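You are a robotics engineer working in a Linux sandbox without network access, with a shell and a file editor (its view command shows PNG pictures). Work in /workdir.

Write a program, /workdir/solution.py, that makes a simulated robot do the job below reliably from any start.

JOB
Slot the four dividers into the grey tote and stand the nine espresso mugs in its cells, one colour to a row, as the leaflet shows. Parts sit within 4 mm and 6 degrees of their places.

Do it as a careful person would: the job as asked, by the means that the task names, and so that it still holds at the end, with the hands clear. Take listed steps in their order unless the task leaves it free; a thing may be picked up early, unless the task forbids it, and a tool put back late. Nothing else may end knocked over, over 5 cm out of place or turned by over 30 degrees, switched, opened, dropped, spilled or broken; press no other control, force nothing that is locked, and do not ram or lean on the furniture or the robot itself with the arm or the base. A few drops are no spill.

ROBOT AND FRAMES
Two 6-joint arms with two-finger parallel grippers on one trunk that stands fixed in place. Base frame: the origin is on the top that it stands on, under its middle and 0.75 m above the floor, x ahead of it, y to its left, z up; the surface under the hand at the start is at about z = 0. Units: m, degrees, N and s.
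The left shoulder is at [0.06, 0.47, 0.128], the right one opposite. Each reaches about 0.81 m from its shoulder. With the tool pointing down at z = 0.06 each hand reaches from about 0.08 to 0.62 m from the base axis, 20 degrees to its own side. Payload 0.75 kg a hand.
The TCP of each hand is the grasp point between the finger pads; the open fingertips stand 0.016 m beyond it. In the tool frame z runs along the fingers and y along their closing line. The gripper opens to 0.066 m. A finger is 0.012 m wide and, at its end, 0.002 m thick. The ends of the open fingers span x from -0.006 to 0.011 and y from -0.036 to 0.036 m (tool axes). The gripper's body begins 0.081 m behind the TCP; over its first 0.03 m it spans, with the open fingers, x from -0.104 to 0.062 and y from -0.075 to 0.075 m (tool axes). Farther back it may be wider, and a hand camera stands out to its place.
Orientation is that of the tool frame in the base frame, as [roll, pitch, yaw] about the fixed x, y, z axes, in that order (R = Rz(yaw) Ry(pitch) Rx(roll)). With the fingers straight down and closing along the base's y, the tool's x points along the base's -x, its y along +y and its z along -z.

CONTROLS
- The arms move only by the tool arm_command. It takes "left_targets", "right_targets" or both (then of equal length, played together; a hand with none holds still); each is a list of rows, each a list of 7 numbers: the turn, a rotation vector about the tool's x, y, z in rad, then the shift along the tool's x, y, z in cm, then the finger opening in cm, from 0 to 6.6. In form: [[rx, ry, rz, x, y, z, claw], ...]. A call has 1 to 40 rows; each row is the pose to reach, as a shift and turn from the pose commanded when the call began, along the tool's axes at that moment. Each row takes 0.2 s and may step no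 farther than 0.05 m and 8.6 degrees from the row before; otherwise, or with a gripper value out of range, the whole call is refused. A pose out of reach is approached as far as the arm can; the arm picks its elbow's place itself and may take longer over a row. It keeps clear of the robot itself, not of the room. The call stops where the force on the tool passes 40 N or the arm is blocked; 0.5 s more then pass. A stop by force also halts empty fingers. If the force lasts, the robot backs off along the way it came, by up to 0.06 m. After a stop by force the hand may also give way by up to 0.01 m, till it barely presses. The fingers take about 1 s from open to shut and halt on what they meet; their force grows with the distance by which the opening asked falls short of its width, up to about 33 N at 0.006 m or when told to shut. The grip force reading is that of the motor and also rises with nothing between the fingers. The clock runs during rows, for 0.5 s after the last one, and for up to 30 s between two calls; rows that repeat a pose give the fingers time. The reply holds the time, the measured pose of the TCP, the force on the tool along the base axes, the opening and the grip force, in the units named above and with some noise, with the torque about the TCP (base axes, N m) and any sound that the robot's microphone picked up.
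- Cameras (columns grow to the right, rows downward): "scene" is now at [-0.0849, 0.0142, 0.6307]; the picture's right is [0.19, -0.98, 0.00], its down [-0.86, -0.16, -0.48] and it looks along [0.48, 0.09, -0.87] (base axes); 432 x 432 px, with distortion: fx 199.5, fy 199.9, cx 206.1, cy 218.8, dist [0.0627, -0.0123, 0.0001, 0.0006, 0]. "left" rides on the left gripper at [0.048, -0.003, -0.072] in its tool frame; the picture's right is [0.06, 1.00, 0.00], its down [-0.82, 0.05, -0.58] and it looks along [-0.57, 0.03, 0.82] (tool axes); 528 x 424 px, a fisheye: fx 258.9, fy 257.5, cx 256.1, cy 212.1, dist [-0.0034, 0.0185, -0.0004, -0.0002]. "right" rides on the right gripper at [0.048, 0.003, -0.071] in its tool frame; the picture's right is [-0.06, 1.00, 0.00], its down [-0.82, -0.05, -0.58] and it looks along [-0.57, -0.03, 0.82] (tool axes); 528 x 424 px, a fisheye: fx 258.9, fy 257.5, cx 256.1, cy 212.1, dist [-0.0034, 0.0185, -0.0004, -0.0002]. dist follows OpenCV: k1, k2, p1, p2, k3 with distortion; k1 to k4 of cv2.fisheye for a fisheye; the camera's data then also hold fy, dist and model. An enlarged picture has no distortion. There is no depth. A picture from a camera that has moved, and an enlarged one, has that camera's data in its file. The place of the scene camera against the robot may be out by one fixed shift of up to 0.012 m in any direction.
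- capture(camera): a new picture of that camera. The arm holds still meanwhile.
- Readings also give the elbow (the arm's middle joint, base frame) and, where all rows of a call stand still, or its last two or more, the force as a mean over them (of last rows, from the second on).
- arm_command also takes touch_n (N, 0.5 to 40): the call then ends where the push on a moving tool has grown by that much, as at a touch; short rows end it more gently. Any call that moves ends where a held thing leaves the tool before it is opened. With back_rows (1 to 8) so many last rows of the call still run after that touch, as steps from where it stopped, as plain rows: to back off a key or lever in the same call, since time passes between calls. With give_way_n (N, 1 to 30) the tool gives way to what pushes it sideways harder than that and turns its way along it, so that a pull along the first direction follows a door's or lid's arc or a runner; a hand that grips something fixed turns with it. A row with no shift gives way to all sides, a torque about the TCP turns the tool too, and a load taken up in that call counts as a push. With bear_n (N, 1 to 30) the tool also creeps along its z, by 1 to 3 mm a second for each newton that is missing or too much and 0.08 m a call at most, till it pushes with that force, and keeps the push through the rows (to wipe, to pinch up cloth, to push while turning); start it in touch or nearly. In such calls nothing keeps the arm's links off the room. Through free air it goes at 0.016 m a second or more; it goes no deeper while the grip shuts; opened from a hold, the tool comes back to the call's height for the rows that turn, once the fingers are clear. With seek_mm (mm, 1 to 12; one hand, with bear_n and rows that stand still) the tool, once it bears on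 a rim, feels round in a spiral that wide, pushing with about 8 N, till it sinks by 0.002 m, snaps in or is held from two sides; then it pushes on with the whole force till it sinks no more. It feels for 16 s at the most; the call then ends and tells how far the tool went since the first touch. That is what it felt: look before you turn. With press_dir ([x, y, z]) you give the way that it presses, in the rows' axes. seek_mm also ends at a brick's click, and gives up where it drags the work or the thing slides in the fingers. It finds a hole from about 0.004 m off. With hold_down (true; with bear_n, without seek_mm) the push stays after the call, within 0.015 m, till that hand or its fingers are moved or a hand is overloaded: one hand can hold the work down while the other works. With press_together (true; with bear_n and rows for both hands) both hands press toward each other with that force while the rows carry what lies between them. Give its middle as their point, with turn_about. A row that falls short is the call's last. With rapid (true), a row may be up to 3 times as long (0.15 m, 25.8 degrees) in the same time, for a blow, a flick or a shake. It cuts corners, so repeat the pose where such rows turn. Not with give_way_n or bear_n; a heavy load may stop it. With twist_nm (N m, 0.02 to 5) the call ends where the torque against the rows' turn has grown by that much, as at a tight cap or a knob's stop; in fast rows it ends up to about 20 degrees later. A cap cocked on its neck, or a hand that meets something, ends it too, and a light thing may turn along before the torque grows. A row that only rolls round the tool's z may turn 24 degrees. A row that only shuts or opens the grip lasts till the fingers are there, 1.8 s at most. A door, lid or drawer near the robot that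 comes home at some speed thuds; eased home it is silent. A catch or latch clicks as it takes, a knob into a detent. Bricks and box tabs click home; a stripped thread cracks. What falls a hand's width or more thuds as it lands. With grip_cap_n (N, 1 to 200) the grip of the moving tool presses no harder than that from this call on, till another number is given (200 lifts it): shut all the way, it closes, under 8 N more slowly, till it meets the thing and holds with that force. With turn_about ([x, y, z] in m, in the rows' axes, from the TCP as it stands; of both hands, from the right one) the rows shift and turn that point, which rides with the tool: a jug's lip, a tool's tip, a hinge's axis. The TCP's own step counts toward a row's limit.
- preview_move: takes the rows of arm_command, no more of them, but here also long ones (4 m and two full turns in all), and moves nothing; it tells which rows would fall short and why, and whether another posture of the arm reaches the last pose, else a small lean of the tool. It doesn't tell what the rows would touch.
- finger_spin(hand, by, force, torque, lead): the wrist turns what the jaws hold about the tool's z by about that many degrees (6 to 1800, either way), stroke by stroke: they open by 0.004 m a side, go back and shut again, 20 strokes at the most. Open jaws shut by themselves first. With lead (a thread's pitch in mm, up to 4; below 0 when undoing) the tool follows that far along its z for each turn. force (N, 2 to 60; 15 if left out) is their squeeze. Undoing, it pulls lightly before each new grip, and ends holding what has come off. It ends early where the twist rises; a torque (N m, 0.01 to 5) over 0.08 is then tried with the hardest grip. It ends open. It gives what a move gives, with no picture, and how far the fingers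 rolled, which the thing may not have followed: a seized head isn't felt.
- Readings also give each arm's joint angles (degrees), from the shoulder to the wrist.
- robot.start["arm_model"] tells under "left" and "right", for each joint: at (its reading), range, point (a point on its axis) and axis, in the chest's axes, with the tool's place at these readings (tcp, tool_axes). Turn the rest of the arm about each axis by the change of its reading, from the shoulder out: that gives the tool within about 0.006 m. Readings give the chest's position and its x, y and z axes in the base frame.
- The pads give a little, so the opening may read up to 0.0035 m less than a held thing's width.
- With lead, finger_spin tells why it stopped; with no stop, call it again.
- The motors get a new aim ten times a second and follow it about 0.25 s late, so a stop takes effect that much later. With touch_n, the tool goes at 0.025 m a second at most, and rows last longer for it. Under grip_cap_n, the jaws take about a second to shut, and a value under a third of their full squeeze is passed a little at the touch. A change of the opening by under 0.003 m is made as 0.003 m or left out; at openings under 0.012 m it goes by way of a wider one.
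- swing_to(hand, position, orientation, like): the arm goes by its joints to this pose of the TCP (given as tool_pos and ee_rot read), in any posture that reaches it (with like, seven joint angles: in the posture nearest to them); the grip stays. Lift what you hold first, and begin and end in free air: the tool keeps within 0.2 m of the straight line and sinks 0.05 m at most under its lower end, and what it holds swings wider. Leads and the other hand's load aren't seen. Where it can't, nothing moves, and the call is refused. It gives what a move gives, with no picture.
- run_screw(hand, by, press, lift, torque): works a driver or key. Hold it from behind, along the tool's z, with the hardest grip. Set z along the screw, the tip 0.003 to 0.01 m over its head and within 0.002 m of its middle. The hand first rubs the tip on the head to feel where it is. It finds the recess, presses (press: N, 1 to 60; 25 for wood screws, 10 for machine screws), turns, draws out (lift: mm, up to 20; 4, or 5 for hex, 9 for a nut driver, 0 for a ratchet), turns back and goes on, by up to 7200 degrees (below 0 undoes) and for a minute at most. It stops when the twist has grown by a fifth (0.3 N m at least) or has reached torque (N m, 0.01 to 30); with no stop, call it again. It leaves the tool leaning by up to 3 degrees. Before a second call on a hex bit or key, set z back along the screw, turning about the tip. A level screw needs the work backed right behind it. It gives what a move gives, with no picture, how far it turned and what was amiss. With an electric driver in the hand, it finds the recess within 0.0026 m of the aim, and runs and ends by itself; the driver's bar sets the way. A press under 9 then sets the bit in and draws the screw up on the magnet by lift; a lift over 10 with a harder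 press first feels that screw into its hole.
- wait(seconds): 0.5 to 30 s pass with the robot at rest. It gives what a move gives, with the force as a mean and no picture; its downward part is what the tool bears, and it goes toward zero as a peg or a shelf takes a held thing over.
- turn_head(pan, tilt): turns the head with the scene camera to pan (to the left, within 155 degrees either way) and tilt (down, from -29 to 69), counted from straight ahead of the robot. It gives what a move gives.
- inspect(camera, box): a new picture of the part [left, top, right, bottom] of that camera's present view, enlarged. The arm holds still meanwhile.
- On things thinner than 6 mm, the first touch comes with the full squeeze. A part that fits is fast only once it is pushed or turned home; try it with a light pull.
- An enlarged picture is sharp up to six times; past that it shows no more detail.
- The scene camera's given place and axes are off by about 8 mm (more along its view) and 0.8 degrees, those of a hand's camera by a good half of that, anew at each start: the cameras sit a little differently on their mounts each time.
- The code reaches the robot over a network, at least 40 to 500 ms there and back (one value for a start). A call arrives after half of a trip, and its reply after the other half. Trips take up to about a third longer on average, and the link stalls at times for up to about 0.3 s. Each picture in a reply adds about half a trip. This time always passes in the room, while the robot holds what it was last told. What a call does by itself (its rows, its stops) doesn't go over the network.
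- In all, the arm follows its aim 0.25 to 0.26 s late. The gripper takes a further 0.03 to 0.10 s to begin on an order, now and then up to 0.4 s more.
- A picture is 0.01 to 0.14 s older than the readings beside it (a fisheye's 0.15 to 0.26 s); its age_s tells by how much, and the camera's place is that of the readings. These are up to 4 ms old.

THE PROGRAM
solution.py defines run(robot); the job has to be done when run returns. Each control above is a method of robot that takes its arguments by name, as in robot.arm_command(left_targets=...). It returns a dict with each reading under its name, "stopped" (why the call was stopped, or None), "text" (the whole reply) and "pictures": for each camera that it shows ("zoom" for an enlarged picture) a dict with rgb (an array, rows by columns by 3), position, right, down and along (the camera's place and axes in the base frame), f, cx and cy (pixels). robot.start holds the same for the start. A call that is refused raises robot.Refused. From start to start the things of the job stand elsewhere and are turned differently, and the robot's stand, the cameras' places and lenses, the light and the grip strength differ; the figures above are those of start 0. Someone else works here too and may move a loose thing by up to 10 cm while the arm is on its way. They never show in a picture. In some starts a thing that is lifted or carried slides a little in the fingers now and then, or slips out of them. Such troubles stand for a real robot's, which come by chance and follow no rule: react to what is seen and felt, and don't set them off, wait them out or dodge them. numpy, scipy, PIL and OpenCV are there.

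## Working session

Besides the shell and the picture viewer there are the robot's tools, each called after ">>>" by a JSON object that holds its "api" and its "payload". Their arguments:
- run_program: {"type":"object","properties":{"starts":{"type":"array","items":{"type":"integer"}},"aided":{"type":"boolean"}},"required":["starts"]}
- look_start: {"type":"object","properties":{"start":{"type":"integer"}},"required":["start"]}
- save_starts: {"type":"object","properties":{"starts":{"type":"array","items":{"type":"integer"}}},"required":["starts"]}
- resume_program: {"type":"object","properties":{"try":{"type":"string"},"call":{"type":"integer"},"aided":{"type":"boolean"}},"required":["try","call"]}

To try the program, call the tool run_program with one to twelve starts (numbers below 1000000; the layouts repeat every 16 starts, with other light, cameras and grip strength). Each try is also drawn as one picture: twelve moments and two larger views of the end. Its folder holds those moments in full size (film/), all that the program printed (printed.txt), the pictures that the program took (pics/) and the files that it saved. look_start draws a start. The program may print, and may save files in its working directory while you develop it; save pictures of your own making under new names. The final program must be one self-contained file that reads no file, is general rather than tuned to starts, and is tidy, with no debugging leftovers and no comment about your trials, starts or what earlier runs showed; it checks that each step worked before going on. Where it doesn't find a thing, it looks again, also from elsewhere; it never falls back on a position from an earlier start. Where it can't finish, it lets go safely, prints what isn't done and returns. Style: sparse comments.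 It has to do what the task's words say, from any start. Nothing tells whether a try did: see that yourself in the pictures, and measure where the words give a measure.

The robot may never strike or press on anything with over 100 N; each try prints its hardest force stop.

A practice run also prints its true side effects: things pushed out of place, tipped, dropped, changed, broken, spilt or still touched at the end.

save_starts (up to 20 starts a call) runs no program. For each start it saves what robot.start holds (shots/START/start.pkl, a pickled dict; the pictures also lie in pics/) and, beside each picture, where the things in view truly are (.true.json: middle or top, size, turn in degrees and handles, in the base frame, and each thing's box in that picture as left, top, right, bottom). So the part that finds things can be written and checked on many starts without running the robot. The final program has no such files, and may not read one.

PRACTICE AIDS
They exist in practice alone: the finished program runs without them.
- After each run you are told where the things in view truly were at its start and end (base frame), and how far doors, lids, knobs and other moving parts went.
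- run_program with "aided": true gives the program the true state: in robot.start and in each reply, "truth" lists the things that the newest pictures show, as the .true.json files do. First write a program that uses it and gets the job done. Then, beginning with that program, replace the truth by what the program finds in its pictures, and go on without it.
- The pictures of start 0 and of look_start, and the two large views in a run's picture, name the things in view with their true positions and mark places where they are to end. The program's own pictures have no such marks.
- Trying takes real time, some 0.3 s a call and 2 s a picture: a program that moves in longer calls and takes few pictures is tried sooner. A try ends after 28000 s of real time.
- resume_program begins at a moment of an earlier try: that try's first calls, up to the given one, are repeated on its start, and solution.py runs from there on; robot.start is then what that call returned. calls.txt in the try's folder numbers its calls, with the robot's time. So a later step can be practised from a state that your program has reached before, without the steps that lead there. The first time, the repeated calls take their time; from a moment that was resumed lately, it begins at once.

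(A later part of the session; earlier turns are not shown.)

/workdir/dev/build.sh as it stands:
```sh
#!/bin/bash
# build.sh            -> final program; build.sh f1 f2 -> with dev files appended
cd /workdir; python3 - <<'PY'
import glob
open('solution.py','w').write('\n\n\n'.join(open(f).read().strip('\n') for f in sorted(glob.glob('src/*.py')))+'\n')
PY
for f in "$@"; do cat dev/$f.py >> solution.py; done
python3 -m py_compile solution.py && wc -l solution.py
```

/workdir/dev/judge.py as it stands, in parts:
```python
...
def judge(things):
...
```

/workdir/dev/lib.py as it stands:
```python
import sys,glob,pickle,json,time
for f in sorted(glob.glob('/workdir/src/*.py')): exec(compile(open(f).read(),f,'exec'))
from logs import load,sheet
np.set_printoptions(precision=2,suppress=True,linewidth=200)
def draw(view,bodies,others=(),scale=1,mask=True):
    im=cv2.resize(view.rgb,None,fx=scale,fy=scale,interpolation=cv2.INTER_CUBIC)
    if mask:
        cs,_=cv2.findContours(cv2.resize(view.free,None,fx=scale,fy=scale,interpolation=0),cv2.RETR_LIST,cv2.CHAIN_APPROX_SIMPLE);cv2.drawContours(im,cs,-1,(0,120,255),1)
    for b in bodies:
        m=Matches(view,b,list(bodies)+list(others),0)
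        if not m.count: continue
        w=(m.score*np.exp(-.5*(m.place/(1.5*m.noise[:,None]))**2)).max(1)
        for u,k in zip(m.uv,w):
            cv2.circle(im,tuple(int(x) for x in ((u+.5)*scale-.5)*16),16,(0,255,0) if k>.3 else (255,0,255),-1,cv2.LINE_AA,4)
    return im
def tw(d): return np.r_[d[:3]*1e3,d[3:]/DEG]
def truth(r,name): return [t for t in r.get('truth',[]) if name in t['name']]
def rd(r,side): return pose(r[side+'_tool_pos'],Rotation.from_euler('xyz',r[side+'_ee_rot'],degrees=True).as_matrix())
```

>>> {"api": "run_program", "payload": {"starts": [1103,1133,1078,1501,1502,1503,1504,1505,1506,1507,1508,1509], "aided": true}}

```text
start 1103: the program ran to its end; ended at 1063 s after 731 calls; force stops 0; side effects: none; picture: runs/031_start1103/film.png
truly, at the start (base frame, m): grey tote middle [0.328, -0.101, 0.028], turned -95.0 degrees; long divider middle [0.32, -0.291, 0.028], turned 0.0 degrees; short divider middle [0.32, -0.255, 0.028], turned 0.0 degrees; long divider middle [0.32, -0.363, 0.028], turned 0.0 degrees; short divider middle [0.32, -0.327, 0.028], turned 0.0 degrees; blue espresso mug middle [0.322, 0.203, 0.03], turned -52.0 degrees; blue espresso mug middle [0.112, 0.093, 0.03], turned -148.0 degrees; blue espresso mug middle [0.525, 0.265, 0.03], turned -9.0 degrees; yellow espresso mug middle [0.008, 0.312, 0.03], turned 127.0 degrees; yellow espresso mug middle [0.417, 0.214, 0.03], turned -49.0 degrees; yellow espresso mug middle [0.281, 0.112, 0.03], turned -33.0 degrees; red espresso mug middle [0.413, 0.096, 0.03], turned -29.0 degrees; red espresso mug middle [0.363, 0.321, 0.03], turned 168.0 degrees; red espresso mug middle [0.199, 0.205, 0.03], turned -77.0 degrees; tote leaflet middle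 [0.579, -0.077, 0.133], turned -90.0 degrees; red ink valve middle [0.427, -0.495, 0.046], turned to 0.0 degrees (shut 0.0, open 90.0)
truly, at the end (base frame, m): grey tote middle [0.328, -0.1, 0.028], turned -96.0 degrees; long divider middle [0.365, -0.103, 0.029], turned -95.0 degrees; short divider middle [0.332, -0.06, 0.029], turned -6.0 degrees; long divider middle [0.291, -0.096, 0.029], turned -95.0 degrees; short divider middle [0.325, -0.14, 0.029], turned -6.0 degrees; blue espresso mug middle [0.411, -0.03, 0.036], turned -56.0 degrees; blue espresso mug middle [0.396, -0.19, 0.036], turned -56.0 degrees; blue espresso mug middle [0.404, -0.11, 0.036], turned -57.0 degrees; yellow espresso mug middle [0.33, -0.102, 0.036], turned -56.0 degrees; yellow espresso mug middle [0.338, -0.023, 0.036], turned -56.0 degrees; yellow espresso mug middle [0.322, -0.183, 0.036], turned -56.0 degrees; red espresso mug middle [0.249, -0.176, 0.036], turned -56.0 degrees; red espresso mug middle [0.255, -0.096, 0.036], turned -56.0 degrees; red espresso mug middle [0.264, -0.017, 0.036], turned -56.0 degrees; address label middle [0.228, 0.625, 0.075], turned -90.0 degrees; label feeder middle [0.271, 0.625, 0.038], turned -90.0 degrees
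truly, parts that move: red ink valve turns from 0 (shut) to 90 (open) degrees: 0 at the start, 0 to 0 on the way, 0 at the end
done | calls 731 pics 314 t 1062 real 1276

start 1133: the program ran to its end; ended at 976 s after 731 calls; force stops 0; side effects: none; picture: runs/031_start1133/film.png
truly, at the start (base frame, m): grey tote middle [0.368, -0.043, 0.028], turned -87.0 degrees; long divider middle [0.37, -0.241, 0.028], turned 0.0 degrees; short divider middle [0.37, -0.205, 0.028], turned 0.0 degrees; long divider middle [0.37, -0.313, 0.028], turned 0.0 degrees; short divider middle [0.37, -0.277, 0.028], turned 0.0 degrees; blue espresso mug middle [0.372, 0.253, 0.03], turned -52.0 degrees; blue espresso mug middle [0.178, 0.067, 0.03], turned -52.0 degrees; blue espresso mug middle [0.636, 0.314, 0.03], turned 141.0 degrees; yellow espresso mug middle [0.08, 0.265, 0.03], turned -158.0 degrees; yellow espresso mug middle [0.478, 0.289, 0.03], turned 19.0 degrees; yellow espresso mug middle [0.074, 0.167, 0.03], turned -97.0 degrees; red espresso mug middle [0.441, 0.15, 0.03], turned -43.0 degrees; red espresso mug middle [0.279, 0.363, 0.03], turned -41.0 degrees; red espresso mug middle [0.267, 0.206, 0.03], turned -57.0 degrees; tote leaflet middle [0.63, -0.015, 0.133], turned -89.0 degrees; red ink valve middle [0.477, -0.445, 0.046], turned to 0.0 degrees (shut 0.0, open 90.0)
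truly, at the end (base frame, m): grey tote middle [0.369, -0.041, 0.028], turned -87.0 degrees; long divider middle [0.406, -0.039, 0.029], turned -87.0 degrees; short divider middle [0.367, -0.002, 0.029], turned 3.0 degrees; long divider middle [0.332, -0.043, 0.029], turned -87.0 degrees; short divider middle [0.371, -0.082, 0.029], turned 3.0 degrees; blue espresso mug middle [0.445, -0.04, 0.036], turned -47.0 degrees; blue espresso mug middle [0.449, -0.119, 0.036], turned -48.0 degrees; blue espresso mug middle [0.441, 0.039, 0.036], turned -47.0 degrees; yellow espresso mug middle [0.371, -0.044, 0.036], turned -47.0 degrees; yellow espresso mug middle [0.375, -0.124, 0.036], turned -48.0 degrees; yellow espresso mug middle [0.367, 0.037, 0.036], turned -47.0 degrees; red espresso mug middle [0.303, -0.127, 0.036], turned -47.0 degrees; red espresso mug middle [0.293, 0.031, 0.036], turned -47.0 degrees; red espresso mug middle [0.297, -0.047, 0.036], turned -47.0 degrees; address label middle [0.278, 0.675, 0.075], turned -90.0 degrees; grey hose plug middle [0.286, -0.503, 0.006], turned 179.0 degrees
truly, parts that move: red ink valve turns from 0 (shut) to 90 (open) degrees: 0 at the start, 0 to 0 on the way, 0 at the end
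[613] follow: left arm: stopped in row 5 (left hand): the held thing left the tool; 
done | calls 731 pics 330 t 976 real 1242

start 1078: the program ran to its end; ended at 1089 s after 769 calls; force stops 0; side effects: none; picture: runs/031_start1078/film.png
truly, at the start (base frame, m): grey tote middle [0.326, 0.028, 0.028], turned -88.0 degrees; long divider middle [0.32, -0.191, 0.028], turned 0.0 degrees; short divider middle [0.32, -0.155, 0.028], turned 0.0 degrees; long divider middle [0.32, -0.263, 0.028], turned 0.0 degrees; short divider middle [0.32, -0.227, 0.028], turned 0.0 degrees; blue espresso mug middle [0.322, 0.303, 0.03], turned -52.0 degrees; blue espresso mug middle [0.1, 0.277, 0.03], turned 112.0 degrees; blue espresso mug middle [0.514, 0.316, 0.03], turned 78.0 degrees; yellow espresso mug middle [0.187, 0.388, 0.03], turned -150.0 degrees; yellow espresso mug middle [0.215, 0.499, 0.03], turned 40.0 degrees; yellow espresso mug middle [0.324, 0.215, 0.03], turned -37.0 degrees; red espresso mug middle [0.415, 0.214, 0.03], turned -42.0 degrees; red espresso mug middle [0.423, 0.339, 0.03], turned 3.0 degrees; red espresso mug middle [0.075, 0.101, 0.03], turned 144.0 degrees; red ink valve middle [0.427, -0.395, 0.046], turned to 0.0 degrees (shut 0.0, open 90.0); pink hose plug middle [0.356, -0.453, 0.006], turned 179.0 degrees
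truly, at the end (base frame, m): grey tote middle [0.326, 0.028, 0.028], turned -88.0 degrees; long divider middle [0.364, 0.03, 0.029], turned -88.0 degrees; short divider middle [0.325, 0.068, 0.029], turned 2.0 degrees; long divider middle [0.29, 0.027, 0.029], turned -88.0 degrees; short divider middle [0.328, -0.012, 0.029], turned 2.0 degrees; blue espresso mug middle [0.406, -0.052, 0.036], turned -49.0 degrees; blue espresso mug middle [0.402, 0.029, 0.036], turned -48.0 degrees; blue espresso mug middle [0.4, 0.109, 0.036], turned -48.0 degrees; yellow espresso mug middle [0.329, 0.027, 0.036], turned -49.0 degrees; yellow espresso mug middle [0.326, 0.106, 0.036], turned -48.0 degrees; yellow espresso mug middle [0.333, -0.054, 0.036], turned -48.0 degrees; red espresso mug middle [0.258, -0.057, 0.036], turned -48.0 degrees; red espresso mug middle [0.252, 0.103, 0.036], turned -49.0 degrees; red espresso mug middle [0.255, 0.023, 0.036], turned -47.0 degrees; address label middle [0.228, 0.725, 0.075], turned -90.0 degrees; blue hose plug middle [0.276, -0.453, 0.006], turned 179.0 degrees
truly, parts that move: red ink valve turns from 0 (shut) to 90 (open) degrees: 0 at the start, 0 to 0 on the way, 0 at the end
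[330] fetch: the blue part is not where it was
[545] follow: left arm: fell short
[577] follow: left arm: fell short
done | calls 769 pics 373 t 1089 real 1368

start 1501: the program ran to its end; ended at 1327 s after 830 calls; force stops 0; side effects: none; picture: runs/031_start1501/film.png
truly, at the start (base frame, m): grey tote middle [0.368, -0.042, 0.028], turned -87.0 degrees; long divider middle [0.37, -0.241, 0.028], turned 0.0 degrees; short divider middle [0.37, -0.205, 0.028], turned 0.0 degrees; long divider middle [0.37, -0.313, 0.028], turned 0.0 degrees; short divider middle [0.37, -0.277, 0.028], turned 0.0 degrees; blue espresso mug middle [0.372, 0.253, 0.03], turned -52.0 degrees; blue espresso mug middle [0.178, 0.067, 0.03], turned -52.0 degrees; blue espresso mug middle [0.636, 0.315, 0.03], turned 141.0 degrees; yellow espresso mug middle [0.08, 0.265, 0.03], turned -158.0 degrees; yellow espresso mug middle [0.478, 0.289, 0.03], turned 19.0 degrees; yellow espresso mug middle [0.074, 0.167, 0.03], turned -97.0 degrees; red espresso mug middle [0.441, 0.15, 0.03], turned -43.0 degrees; red espresso mug middle [0.278, 0.363, 0.03], turned -41.0 degrees; red espresso mug middle [0.266, 0.206, 0.03], turned -57.0 degrees; tote leaflet middle [0.63, -0.015, 0.133], turned -89.0 degrees; red ink valve middle [0.477, -0.445, 0.046], turned to 0.0 degrees (shut 0.0, open 90.0)
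truly, at the end (base frame, m): grey tote middle [0.369, -0.042, 0.028], turned -86.0 degrees; long divider middle [0.406, -0.039, 0.029], turned -86.0 degrees; short divider middle [0.366, -0.002, 0.029], turned 3.0 degrees; long divider middle [0.332, -0.044, 0.029], turned -86.0 degrees; short divider middle [0.372, -0.081, 0.029], turned 3.0 degrees; blue espresso mug middle [0.446, -0.039, 0.036], turned -47.0 degrees; blue espresso mug middle [0.449, -0.12, 0.036], turned -47.0 degrees; blue espresso mug middle [0.44, 0.04, 0.036], turned -47.0 degrees; yellow espresso mug middle [0.376, -0.124, 0.036], turned -47.0 degrees; yellow espresso mug middle [0.365, 0.036, 0.036], turned -48.0 degrees; yellow espresso mug middle [0.371, -0.044, 0.036], turned -47.0 degrees; red espresso mug middle [0.302, -0.128, 0.036], turned -47.0 degrees; red espresso mug middle [0.293, 0.031, 0.036], turned -47.0 degrees; red espresso mug middle [0.298, -0.048, 0.036], turned -47.0 degrees; address label middle [0.278, 0.675, 0.075], turned -90.0 degrees; label feeder middle [0.321, 0.675, 0.038], turned -90.0 degrees
truly, parts that move: red ink valve turns from 0 (shut) to 90 (open) degrees: 0 at the start, 0 to 0 on the way, 0 at the end
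[436] follow: right arm: stopped in row 8 (right hand): the held thing left the tool
[517] follow: left arm: stopped in row 8 (left hand): the held thing left the tool; 
done | calls 830 pics 370 t 1327 real 1513

start 1502: the program ran to its end; ended at 953 s after 657 calls; force stops 0; side effects: none; picture: runs/031_start1502/film.png
truly, at the start (base frame, m): grey tote middle [0.382, -0.027, 0.028], turned -92.0 degrees; long divider middle [0.37, -0.241, 0.028], turned 0.0 degrees; short divider middle [0.37, -0.205, 0.028], turned 0.0 degrees; long divider middle [0.37, -0.313, 0.028], turned 0.0 degrees; short divider middle [0.37, -0.277, 0.028], turned 0.0 degrees; blue espresso mug middle [0.109, 0.316, 0.03], turned -52.0 degrees; blue espresso mug middle [0.179, 0.059, 0.03], turned -174.0 degrees; blue espresso mug middle [0.458, 0.287, 0.03], turned -75.0 degrees; yellow espresso mug middle [0.287, 0.413, 0.03], turned 18.0 degrees; yellow espresso mug middle [0.637, 0.269, 0.03], turned 69.0 degrees; yellow espresso mug middle [0.371, 0.168, 0.03], turned -37.0 degrees; red espresso mug middle [0.466, 0.18, 0.03], turned -41.0 degrees; red espresso mug middle [0.346, 0.306, 0.03], turned -10.0 degrees; red espresso mug middle [0.26, 0.201, 0.03], turned 8.0 degrees; tote leaflet middle [0.634, -0.02, 0.133], turned -90.0 degrees
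truly, at the end (base frame, m): grey tote middle [0.382, -0.027, 0.028], turned -92.0 degrees; long divider middle [0.419, -0.028, 0.029], turned -92.0 degrees; short divider middle [0.383, 0.013, 0.029], turned -2.0 degrees; long divider middle [0.345, -0.026, 0.029], turned -92.0 degrees; short divider middle [0.381, -0.067, 0.029], turned -2.0 degrees; blue espresso mug middle [0.462, 0.049, 0.036], turned -52.0 degrees; blue espresso mug middle [0.455, -0.112, 0.036], turned -53.0 degrees; blue espresso mug middle [0.458, -0.032, 0.036], turned -53.0 degrees; yellow espresso mug middle [0.384, -0.03, 0.036], turned -52.0 degrees; yellow espresso mug middle [0.386, 0.05, 0.036], turned -52.0 degrees; yellow espresso mug middle [0.382, -0.11, 0.036], turned -54.0 degrees; red espresso mug middle [0.308, -0.107, 0.036], turned -52.0 degrees; red espresso mug middle [0.313, 0.053, 0.036], turned -52.0 degrees; red espresso mug middle [0.311, -0.027, 0.036], turned -52.0 degrees; address label middle [0.278, 0.675, 0.075], turned -90.0 degrees; label feeder middle [0.321, 0.675, 0.038], turned -90.0 degrees
truly, parts that move: red ink valve turns from 0 (shut) to 90 (open) degrees: 0 at the start, 0 to 0 on the way, 0 at the end
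done | calls 657 pics 299 t 953 real 1148

start 1503: the program ran to its end; ended at 966 s after 706 calls; force stops 0; side effects: none; picture: runs/031_start1503/film.png
truly, at the start (base frame, m): grey tote middle [0.328, -0.101, 0.028], turned -95.0 degrees; long divider middle [0.32, -0.291, 0.028], turned 0.0 degrees; short divider middle [0.32, -0.255, 0.028], turned 0.0 degrees; long divider middle [0.32, -0.363, 0.028], turned 0.0 degrees; short divider middle [0.32, -0.327, 0.028], turned 0.0 degrees; blue espresso mug middle [0.322, 0.203, 0.03], turned -52.0 degrees; blue espresso mug middle [0.112, 0.092, 0.03], turned -148.0 degrees; blue espresso mug middle [0.525, 0.265, 0.03], turned -9.0 degrees; yellow espresso mug middle [0.009, 0.312, 0.03], turned 127.0 degrees; yellow espresso mug middle [0.417, 0.214, 0.03], turned -49.0 degrees; yellow espresso mug middle [0.281, 0.112, 0.03], turned -33.0 degrees; red espresso mug middle [0.413, 0.096, 0.03], turned -29.0 degrees; red espresso mug middle [0.363, 0.321, 0.03], turned 168.0 degrees; red espresso mug middle [0.199, 0.205, 0.03], turned -77.0 degrees; tote leaflet middle [0.579, -0.077, 0.133], turned -90.0 degrees; red ink valve middle [0.427, -0.495, 0.046], turned to 0.0 degrees (shut 0.0, open 90.0)
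truly, at the end (base frame, m): grey tote middle [0.327, -0.101, 0.028], turned -95.0 degrees; long divider middle [0.364, -0.104, 0.029], turned -95.0 degrees; short divider middle [0.331, -0.061, 0.029], turned -5.0 degrees; long divider middle [0.29, -0.097, 0.029], turned -95.0 degrees; short divider middle [0.324, -0.14, 0.029], turned -5.0 degrees; blue espresso mug middle [0.41, -0.03, 0.036], turned -56.0 degrees; blue espresso mug middle [0.396, -0.191, 0.036], turned -56.0 degrees; blue espresso mug middle [0.403, -0.11, 0.036], turned -56.0 degrees; yellow espresso mug middle [0.337, -0.024, 0.036], turned -56.0 degrees; yellow espresso mug middle [0.322, -0.183, 0.036], turned -56.0 degrees; yellow espresso mug middle [0.33, -0.104, 0.036], turned -56.0 degrees; red espresso mug middle [0.248, -0.177, 0.036], turned -56.0 degrees; red espresso mug middle [0.256, -0.097, 0.036], turned -56.0 degrees; red espresso mug middle [0.263, -0.017, 0.036], turned -56.0 degrees; address label middle [0.228, 0.625, 0.075], turned -90.0 degrees; label feeder middle [0.271, 0.625, 0.038], turned -90.0 degrees
truly, parts that move: red ink valve turns from 0 (shut) to 90 (open) degrees: 0 at the start, 0 to 0 on the way, 0 at the end
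done | calls 706 pics 299 t 966 real 1155

start 1504: the program ran to its end; ended at 1141 s after 810 calls; force stops 0; side effects: none; picture: runs/031_start1504/film.png
truly, at the start (base frame, m): grey tote middle [0.346, -0.048, 0.028], turned -85.0 degrees; long divider middle [0.37, -0.241, 0.028], turned 0.0 degrees; short divider middle [0.37, -0.205, 0.028], turned 0.0 degrees; long divider middle [0.37, -0.313, 0.028], turned 0.0 degrees; short divider middle [0.37, -0.277, 0.028], turned 0.0 degrees; blue espresso mug middle [0.372, 0.253, 0.03], turned -52.0 degrees; blue espresso mug middle [0.076, 0.335, 0.03], turned -158.0 degrees; blue espresso mug middle [0.613, 0.379, 0.03], turned 33.0 degrees; yellow espresso mug middle [0.239, 0.289, 0.03], turned -169.0 degrees; yellow espresso mug middle [0.465, 0.3, 0.03], turned -53.0 degrees; yellow espresso mug middle [0.374, 0.165, 0.03], turned -37.0 degrees; red espresso mug middle [0.465, 0.164, 0.03], turned -42.0 degrees; red espresso mug middle [0.368, 0.361, 0.03], turned -33.0 degrees; red espresso mug middle [0.158, 0.111, 0.03], turned -6.0 degrees; red ink valve middle [0.477, -0.445, 0.046], turned to 0.0 degrees (shut 0.0, open 90.0); pink hose plug middle [0.406, -0.503, 0.006], turned 179.0 degrees
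truly, at the end (base frame, m): grey tote middle [0.347, -0.046, 0.028], turned -85.0 degrees; long divider middle [0.384, -0.043, 0.029], turned -85.0 degrees; short divider middle [0.344, -0.007, 0.029], turned 5.0 degrees; long divider middle [0.31, -0.049, 0.029], turned -85.0 degrees; short divider middle [0.351, -0.086, 0.029], turned 5.0 degrees; blue espresso mug middle [0.429, -0.123, 0.036], turned -46.0 degrees; blue espresso mug middle [0.416, 0.038, 0.036], turned -46.0 degrees; blue espresso mug middle [0.423, -0.042, 0.036], turned -46.0 degrees; yellow espresso mug middle [0.343, 0.031, 0.036], turned -46.0 degrees; yellow espresso mug middle [0.356, -0.129, 0.036], turned -46.0 degrees; yellow espresso mug middle [0.35, -0.049, 0.036], turned -47.0 degrees; red espresso mug middle [0.282, -0.134, 0.036], turned -46.0 degrees; red espresso mug middle [0.268, 0.025, 0.036], turned -46.0 degrees; red espresso mug middle [0.275, -0.055, 0.036], turned -46.0 degrees; address label middle [0.278, 0.675, 0.075], turned -90.0 degrees; label feeder middle [0.321, 0.675, 0.038], turned -90.0 degrees
truly, parts that move: red ink valve turns from 0 (shut) to 90 (open) degrees: 0 at the start, 0 to 0 on the way, 0 at the end
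[321] fetch: the blue part is not where it was
done | calls 810 pics 378 t 1141 real 1375

start 1505: the program ran to its end; ended at 977 s after 623 calls; force stops 0; side effects: none; picture: runs/031_start1505/film.png
truly, at the start (base frame, m): grey tote middle [0.381, -0.031, 0.028], turned -91.0 degrees; long divider middle [0.37, -0.241, 0.028], turned 0.0 degrees; short divider middle [0.37, -0.205, 0.028], turned 0.0 degrees; long divider middle [0.37, -0.313, 0.028], turned 0.0 degrees; short divider middle [0.37, -0.277, 0.028], turned 0.0 degrees; blue espresso mug middle [0.365, 0.254, 0.03], turned -82.0 degrees; blue espresso mug middle [0.17, -0.063, 0.03], turned -74.0 degrees; blue espresso mug middle [0.467, 0.307, 0.03], turned -103.0 degrees; yellow espresso mug middle [0.457, 0.462, 0.03], turned -179.0 degrees; yellow espresso mug middle [0.11, 0.167, 0.03], turned -115.0 degrees; yellow espresso mug middle [0.374, 0.165, 0.03], turned -37.0 degrees; red espresso mug middle [0.465, 0.164, 0.03], turned -42.0 degrees; red espresso mug middle [0.053, 0.279, 0.03], turned 160.0 degrees; red espresso mug middle [0.234, 0.365, 0.03], turned 73.0 degrees; tote leaflet middle [0.629, -0.01, 0.133], turned -89.0 degrees; red ink valve middle [0.477, -0.445, 0.046], turned to 0.0 degrees (shut 0.0, open 90.0)
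truly, at the end (base frame, m): grey tote middle [0.382, -0.031, 0.028], turned -91.0 degrees; long divider middle [0.419, -0.032, 0.029], turned -91.0 degrees; short divider middle [0.383, 0.009, 0.029], turned -1.0 degrees; long divider middle [0.345, -0.03, 0.029], turned -91.0 degrees; short divider middle [0.381, -0.071, 0.029], turned -1.0 degrees; blue espresso mug middle [0.458, -0.035, 0.036], turned -52.0 degrees; blue espresso mug middle [0.456, -0.115, 0.036], turned -52.0 degrees; blue espresso mug middle [0.459, 0.045, 0.036], turned -52.0 degrees; yellow espresso mug middle [0.384, -0.034, 0.036], turned -52.0 degrees; yellow espresso mug middle [0.383, -0.113, 0.036], turned -52.0 degrees; yellow espresso mug middle [0.385, 0.047, 0.036], turned -52.0 degrees; red espresso mug middle [0.308, -0.112, 0.036], turned -52.0 degrees; red espresso mug middle [0.311, 0.047, 0.036], turned -52.0 degrees; red espresso mug middle [0.31, -0.032, 0.036], turned -52.0 degrees; address label middle [0.278, 0.675, 0.075], turned -90.0 degrees; label feeder middle [0.321, 0.675, 0.038], turned -90.0 degrees
truly, parts that move: red ink valve turns from 0 (shut) to 90 (open) degrees: 0 at the start, 0 to 0 on the way, 0 at the end
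[318] follow: left arm: stopped in row 6 (left hand): the held thing left the tool; 
done | calls 623 pics 279 t 976 real 1124

start 1506: the program ran to its end; ended at 892 s after 643 calls; force stops 0; side effects: none; picture: runs/031_start1506/film.png
truly, at the start (base frame, m): grey tote middle [0.384, -0.083, 0.028], turned -94.0 degrees; long divider middle [0.37, -0.291, 0.028], turned 0.0 degrees; short divider middle [0.37, -0.255, 0.028], turned 0.0 degrees; long divider middle [0.37, -0.363, 0.028], turned 0.0 degrees; short divider middle [0.37, -0.327, 0.028], turned 0.0 degrees; blue espresso mug middle [0.162, -0.033, 0.03], turned 163.0 degrees; blue espresso mug middle [0.138, 0.074, 0.03], turned -130.0 degrees; blue espresso mug middle [0.576, 0.338, 0.03], turned -69.0 degrees; yellow espresso mug middle [0.402, 0.399, 0.03], turned -106.0 degrees; yellow espresso mug middle [0.535, 0.203, 0.03], turned -11.0 degrees; yellow espresso mug middle [0.357, 0.123, 0.03], turned -64.0 degrees; red espresso mug middle [0.457, 0.106, 0.03], turned -178.0 degrees; red espresso mug middle [0.389, 0.238, 0.03], turned -121.0 degrees; red espresso mug middle [0.255, 0.26, 0.03], turned 83.0 degrees; tote leaflet middle [0.634, -0.07, 0.133], turned -90.0 degrees; red ink valve middle [0.477, -0.495, 0.046], turned to 0.0 degrees (shut 0.0, open 90.0)
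truly, at the end (base frame, m): grey tote middle [0.384, -0.083, 0.028], turned -94.0 degrees; long divider middle [0.422, -0.085, 0.029], turned -94.0 degrees; short divider middle [0.387, -0.042, 0.029], turned -4.0 degrees; long divider middle [0.348, -0.08, 0.029], turned -94.0 degrees; short divider middle [0.383, -0.122, 0.029], turned -4.0 degrees; blue espresso mug middle [0.455, -0.17, 0.036], turned -55.0 degrees; blue espresso mug middle [0.461, -0.091, 0.036], turned -54.0 degrees; blue espresso mug middle [0.466, -0.01, 0.036], turned -54.0 degrees; yellow espresso mug middle [0.392, -0.006, 0.036], turned -55.0 degrees; yellow espresso mug middle [0.385, -0.085, 0.036], turned -55.0 degrees; yellow espresso mug middle [0.382, -0.165, 0.036], turned -55.0 degrees; red espresso mug middle [0.318, -0.001, 0.036], turned -55.0 degrees; red espresso mug middle [0.308, -0.161, 0.036], turned -55.0 degrees; red espresso mug middle [0.313, -0.08, 0.036], turned -54.0 degrees; address label middle [0.278, 0.625, 0.075], turned -90.0 degrees; label feeder middle [0.321, 0.625, 0.038], turned -90.0 degrees
truly, parts that move: red ink valve turns from 0 (shut) to 90 (open) degrees: 0 at the start, 0 to 0 on the way, 0 at the end
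done | calls 643 pics 277 t 892 real 1071

start 1507: the program ran to its end; ended at 968 s after 663 calls; force stops 0; side effects: none; picture: runs/031_start1507/film.png
truly, at the start (base frame, m): grey tote middle [0.373, -0.033, 0.028], turned -95.0 degrees; long divider middle [0.37, -0.241, 0.028], turned 0.0 degrees; short divider middle [0.37, -0.205, 0.028], turned 0.0 degrees; long divider middle [0.37, -0.313, 0.028], turned 0.0 degrees; short divider middle [0.37, -0.277, 0.028], turned 0.0 degrees; blue espresso mug middle [0.402, 0.302, 0.03], turned -36.0 degrees; blue espresso mug middle [0.246, 0.16, 0.03], turned -42.0 degrees; blue espresso mug middle [0.376, 0.483, 0.03], turned 179.0 degrees; yellow espresso mug middle [0.468, 0.411, 0.03], turned -172.0 degrees; yellow espresso mug middle [0.581, 0.272, 0.03], turned 81.0 degrees; yellow espresso mug middle [0.373, 0.159, 0.03], turned -31.0 degrees; red espresso mug middle [0.466, 0.187, 0.03], turned -39.0 degrees; red espresso mug middle [0.286, 0.396, 0.03], turned 24.0 degrees; red espresso mug middle [0.249, 0.29, 0.03], turned -64.0 degrees; tote leaflet middle [0.634, -0.02, 0.133], turned -90.0 degrees; red ink valve middle [0.477, -0.445, 0.046], turned to 0.0 degrees (shut 0.0, open 90.0)
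truly, at the end (base frame, m): grey tote middle [0.371, -0.034, 0.028], turned -94.0 degrees; long divider middle [0.408, -0.037, 0.029], turned -94.0 degrees; short divider middle [0.374, 0.005, 0.029], turned -4.0 degrees; long divider middle [0.334, -0.032, 0.029], turned -94.0 degrees; short divider middle [0.369, -0.074, 0.029], turned -4.0 degrees; blue espresso mug middle [0.453, 0.037, 0.036], turned -54.0 degrees; blue espresso mug middle [0.442, -0.121, 0.036], turned -55.0 degrees; blue espresso mug middle [0.446, -0.042, 0.036], turned -55.0 degrees; yellow espresso mug middle [0.373, -0.036, 0.036], turned -54.0 degrees; yellow espresso mug middle [0.379, 0.043, 0.036], turned -55.0 degrees; yellow espresso mug middle [0.368, -0.116, 0.036], turned -54.0 degrees; red espresso mug middle [0.295, -0.112, 0.036], turned -54.0 degrees; red espresso mug middle [0.299, -0.033, 0.036], turned -54.0 degrees; red espresso mug middle [0.305, 0.047, 0.036], turned -54.0 degrees; address label middle [0.278, 0.675, 0.075], turned -90.0 degrees; yellow hose plug middle [0.246, -0.503, 0.006], turned 179.0 degrees
truly, parts that move: red ink valve turns from 0 (shut) to 90 (open) degrees: 0 at the start, 0 to 0 on the way, 0 at the end
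done | calls 663 pics 289 t 968 real 1153

start 1508: the program ran to its end; ended at 937 s after 697 calls; force stops 0; side effects: none; picture: runs/031_start1508/film.png
truly, at the start (base frame, m): grey tote middle [0.353, -0.074, 0.028], turned -88.0 degrees; long divider middle [0.32, -0.291, 0.028], turned 0.0 degrees; short divider middle [0.32, -0.255, 0.028], turned 0.0 degrees; long divider middle [0.32, -0.363, 0.028], turned 0.0 degrees; short divider middle [0.32, -0.327, 0.028], turned 0.0 degrees; blue espresso mug middle [0.353, 0.313, 0.03], turned 31.0 degrees; blue espresso mug middle [0.137, -0.087, 0.03], turned -96.0 degrees; blue espresso mug middle [0.537, 0.325, 0.03], turned 42.0 degrees; yellow espresso mug middle [0.055, 0.119, 0.03], turned -122.0 degrees; yellow espresso mug middle [0.454, 0.208, 0.03], turned -44.0 degrees; yellow espresso mug middle [0.318, 0.117, 0.03], turned -30.0 degrees; red espresso mug middle [0.421, 0.114, 0.03], turned -38.0 degrees; red espresso mug middle [0.114, 0.254, 0.03], turned -109.0 degrees; red espresso mug middle [0.235, 0.29, 0.03], turned 166.0 degrees; tote leaflet middle [0.584, -0.07, 0.133], turned -90.0 degrees; red ink valve middle [0.427, -0.495, 0.046], turned to 0.0 degrees (shut 0.0, open 90.0)
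truly, at the end (base frame, m): grey tote middle [0.353, -0.074, 0.028], turned -88.0 degrees; long divider middle [0.391, -0.072, 0.029], turned -88.0 degrees; short divider middle [0.352, -0.034, 0.029], turned 2.0 degrees; long divider middle [0.317, -0.075, 0.029], turned -88.0 degrees; short divider middle [0.355, -0.113, 0.029], turned 2.0 degrees; blue espresso mug middle [0.431, -0.074, 0.036], turned -48.0 degrees; blue espresso mug middle [0.431, -0.153, 0.036], turned -49.0 degrees; blue espresso mug middle [0.426, 0.005, 0.036], turned -49.0 degrees; yellow espresso mug middle [0.355, -0.076, 0.036], turned -49.0 degrees; yellow espresso mug middle [0.353, 0.003, 0.036], turned -49.0 degrees; yellow espresso mug middle [0.358, -0.156, 0.036], turned -49.0 degrees; red espresso mug middle [0.282, -0.079, 0.036], turned -48.0 degrees; red espresso mug middle [0.284, -0.159, 0.036], turned -48.0 degrees; red espresso mug middle [0.279, 0.001, 0.036], turned -49.0 degrees; address label middle [0.228, 0.625, 0.075], turned -90.0 degrees; label feeder middle [0.271, 0.625, 0.038], turned -90.0 degrees
truly, parts that move: red ink valve turns from 0 (shut) to 90 (open) degrees: 0 at the start, 0 to 0 on the way, 0 at the end
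done | calls 697 pics 299 t 937 real 1125

start 1509: the program ran to its end; ended at 1431 s after 853 calls; force stops 0; side effects: none; picture: runs/031_start1509/film.png
truly, at the start (base frame, m): grey tote middle [0.379, -0.038, 0.028], turned 11.0 degrees; long divider middle [0.37, -0.241, 0.028], turned 0.0 degrees; short divider middle [0.37, -0.205, 0.028], turned 0.0 degrees; long divider middle [0.37, -0.313, 0.028], turned 0.0 degrees; short divider middle [0.37, -0.277, 0.028], turned 0.0 degrees; blue espresso mug middle [0.13, 0.269, 0.03], turned 138.0 degrees; blue espresso mug middle [0.1, 0.084, 0.03], turned 137.0 degrees; blue espresso mug middle [0.551, 0.436, 0.03], turned -43.0 degrees; yellow espresso mug middle [0.253, 0.453, 0.03], turned 105.0 degrees; yellow espresso mug middle [0.549, 0.286, 0.03], turned 13.0 degrees; yellow espresso mug middle [0.322, 0.174, 0.03], turned -44.0 degrees; red espresso mug middle [0.436, 0.209, 0.03], turned -29.0 degrees; red espresso mug middle [0.432, 0.337, 0.03], turned 16.0 degrees; red espresso mug middle [0.28, 0.337, 0.03], turned 95.0 degrees; tote leaflet middle [0.634, -0.02, 0.133], turned -90.0 degrees
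truly, at the end (base frame, m): grey tote middle [0.38, -0.033, 0.028], turned 10.0 degrees; long divider middle [0.374, 0.003, 0.029], turned 10.0 degrees; short divider middle [0.34, -0.04, 0.029], turned 100.0 degrees; long divider middle [0.386, -0.07, 0.029], turned 10.0 degrees; short divider middle [0.419, -0.026, 0.029], turned 100.0 degrees; blue espresso mug middle [0.369, 0.042, 0.036], turned 49.0 degrees; blue espresso mug middle [0.449, 0.055, 0.036], turned 50.0 degrees; blue espresso mug middle [0.291, 0.028, 0.036], turned 49.0 degrees; yellow espresso mug middle [0.382, -0.03, 0.036], turned 49.0 degrees; yellow espresso mug middle [0.461, -0.018, 0.036], turned 49.0 degrees; yellow espresso mug middle [0.303, -0.044, 0.036], turned 50.0 degrees; red espresso mug middle [0.316, -0.117, 0.036], turned 50.0 degrees; red espresso mug middle [0.473, -0.089, 0.036], turned 50.0 degrees; red espresso mug middle [0.396, -0.103, 0.036], turned 49.0 degrees; address label middle [0.278, 0.675, 0.075], turned -90.0 degrees; label feeder middle [0.321, 0.675, 0.038], turned -90.0 degrees
truly, parts that move: red ink valve turns from 0 (shut) to 90 (open) degrees: 0 at the start, 0 to 0 on the way, 0 at the end
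done | calls 853 pics 371 t 1431 real 1638
```

```bash
cd /workdir && cat > dev/ana.sh <<'EOF'
#!/bin/bash
cd /workdir/dev; python3 judge.py $(cd ../runs; ls -d $1*) 2>&1; cd ..
for d in runs/$1*; do echo -n "$d "; grep -E "VERIFY|check_all" $d/out.txt | awk '/check_all/{printf "|";next} {printf "%s", ($3=="True")?substr($2,1,1):toupper(substr($2,1,1))}'; echo " landings $(grep -c 'miss 0' $d/out.txt)"; done
EOF
chmod +x dev/ana.sh; dev/ana.sh 031
```

```text
031_start1078 13 parts in 13 places, worst 1.9 mm 1.5 deg
031_start1103 13 parts in 13 places, worst 1.6 mm 1.0 deg
031_start1133 13 parts in 13 places, worst 1.4 mm 0.5 deg
031_start1501 13 parts in 13 places, worst 2.0 mm 1.5 deg
031_start1502 13 parts in 13 places, worst 1.8 mm 1.5 deg
031_start1503 13 parts in 13 places, worst 1.1 mm 0.5 deg
031_start1504 13 parts in 13 places, worst 1.7 mm 1.5 deg
031_start1505 13 parts in 13 places, worst 1.0 mm 0.5 deg
031_start1506 13 parts in 13 places, worst 2.0 mm 0.5 deg
031_start1507 13 parts in 13 places, worst 1.4 mm 0.5 deg
031_start1508 13 parts in 13 places, worst 1.6 mm 0.5 deg
031_start1509 13 parts in 13 places, worst 1.7 mm 0.5 deg
runs/031_start1078 llssbbbyyyrrr|bbbyyyrrr landings 13
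runs/031_start1103 llssbbbyyyrrr|bbbyyyrrr landings 13
runs/031_start1133 llssbbbyyyrrr|bbbyyyrrr landings 16
runs/031_start1501 llssbbbyyyrrr|bbbyyyrrr landings 13
runs/031_start1502 llssbbbyyyrrr|bbbyyyrrr landings 15
runs/031_start1503 llssbbbyyyrrr|bbbyyyrrr landings 13
runs/031_start1504 llssbbbyyyrrr|bbbyyyrrr landings 16
runs/031_start1505 llssbbbyyyrrr|bbbyyyrrr landings 13
runs/031_start1506 llssbbbyyyrrr|bbbyyyrrr landings 13
runs/031_start1507 llssbbbyyyrrr|bbbyyyrrr landings 15
runs/031_start1508 llssbbbyyyrrr|bbbyyyrrr landings 14
runs/031_start1509 llssbbbyyyrrr|bbbyyyrrr landings 15
```

View /workdir/runs/031_start1509/film.png

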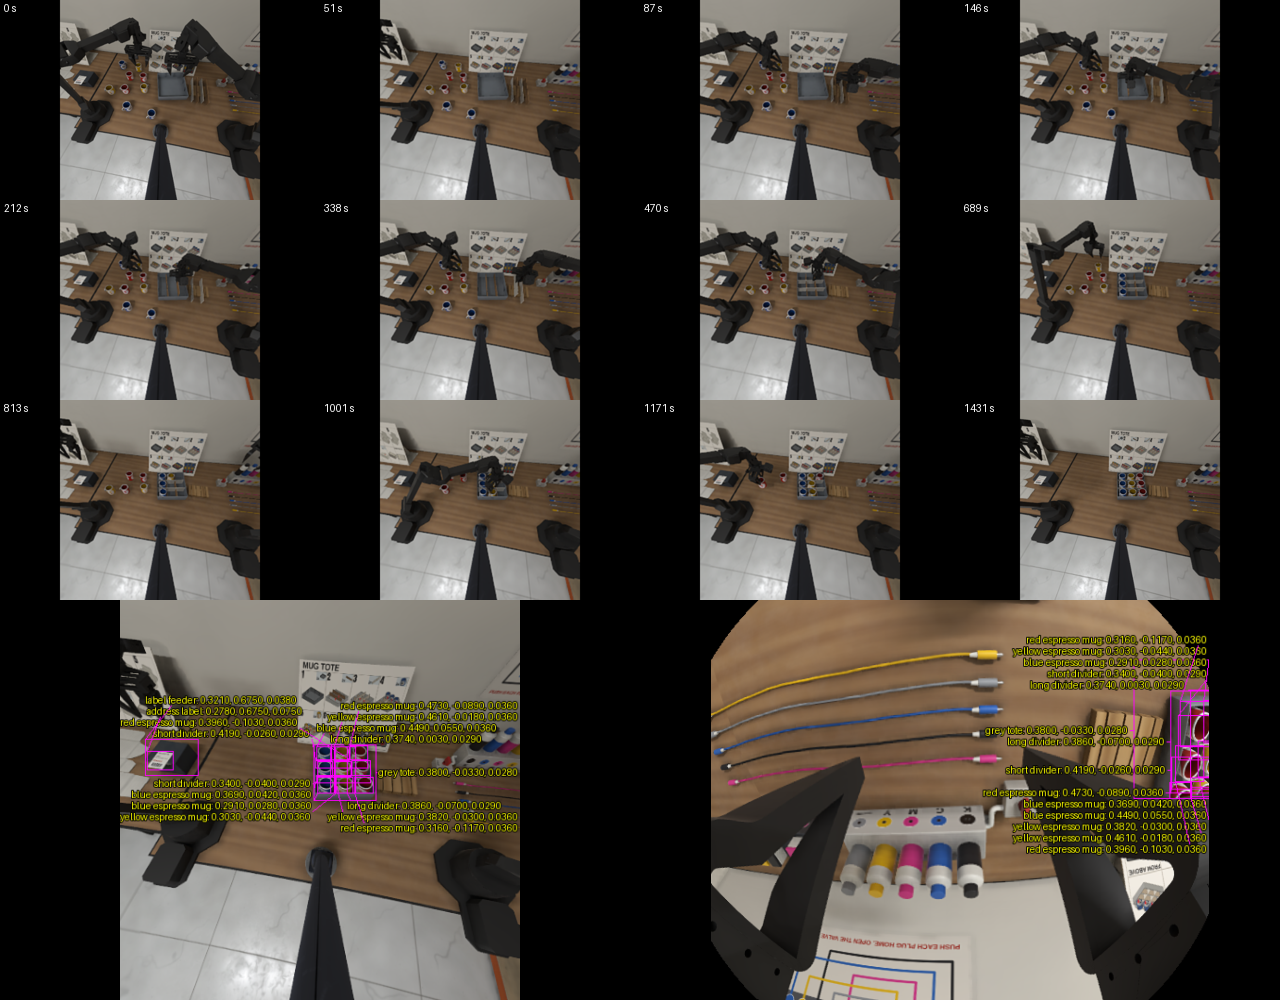

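```bash
cd /workdir && dev/build.sh && python3 -m pyflakes solution.py 2>/dev/null; grep -nE "truth|open\(|pickle|time\.|print\(" solution.py; head -20 solution.py; cp solution.py dev/final_v1.py; sed -n 1,40p dev/judge.py
```

```text
1913 solution.py
1882:                print(trouble)
1912:            print(trouble)
1913:    print('not done: ' + ', '.join(job.missing()) if job.missing() else 'done')
"""Slots four dividers into the tote, then stands nine mugs in its cells."""
from collections import namedtuple

import cv2
import numpy as np
from scipy.spatial.transform import Rotation

X, Y, Z = np.eye(3)
DEG = np.pi / 180

# Tote frame: origin under its middle, x along the long side, y towards the blue row.
TOTE = np.array([.245, .227, .056])
WALL, FLOOR = .004, .006
GREY = np.array([121., 125., 128.])
PITCH = np.array([.080, .074])
ROWS = (('blue', 1), ('yellow', 0), ('red', -1))
MUG_OFFSET, HANDLE_TURN = np.array([-.0038, -.0031]), 39.5 * DEG

# Divider frame: origin at the middle of its top edge, x along it.
LENGTH = {'long': .235, 'short': .217}
# judge.py RUN...  (aided runs: last logged truth)   |   judge.py - "tote x y yaw; l x y yaw; ..." (mm)
from lib import *
def judge(things):
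    tote=[t for t in things if t[0]=='t'][0];T=flat(tote[1],tote[2],0,tote[3]*DEG)
    if not -135<tote[3]<45: T=T@HALF_TURN
    worst=[0,0];n=0;used=set()
    for k,x,y,yaw in things:
        if k=='t': continue
        kind,seats=[s for s in STEPS if s[0][0]==k][0];p=apply(inv(T),[x,y,0])[:2];best=None
        for i,s in enumerate(seats):
            c=apply(s,[0 if kind in LENGTH else .0085,0,0])[:2]
            e=(norm(c-p)*1e3,abs(wrap(yaw*DEG-yaw_of(T@s),np.pi if kind in LENGTH else 2*np.pi))/DEG,i)
            best=min(best or e,e)
        used.add((k,best[2]));worst=np.maximum(worst,best[:2]);n+=1
        if best[0]>2.8 or best[1]>3.5: print('   ',kind,x,y,'%.1f mm %.1f deg'%best[:2])
    return f'{n} parts in {len(used)} places, worst {worst[0]:.1f} mm {worst[1]:.1f} deg'
if sys.argv[1]=='-':
    for a in sys.argv[2:]:
        print(judge([(s.split()[0],float(s.split()[1])/1e3,float(s.split()[2])/1e3,float(s.split()[3])) for s in a.split(';')]))
else:
    for run in sys.argv[1:]:
        L=load(run,rgb=False)
        for n,kw,r in L[::-1]:
            t=[x for x in r.get('truth',[]) if x['name']=='grey tote' or 'divider' in x['name'] or 'mug' in x['name']]
            if len(t)==14: break
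        print(run,judge([('t' if 'tote' in x['name'] else x['name'][0],*x['centre'][:2],x['yaw']) for x in t]))
```

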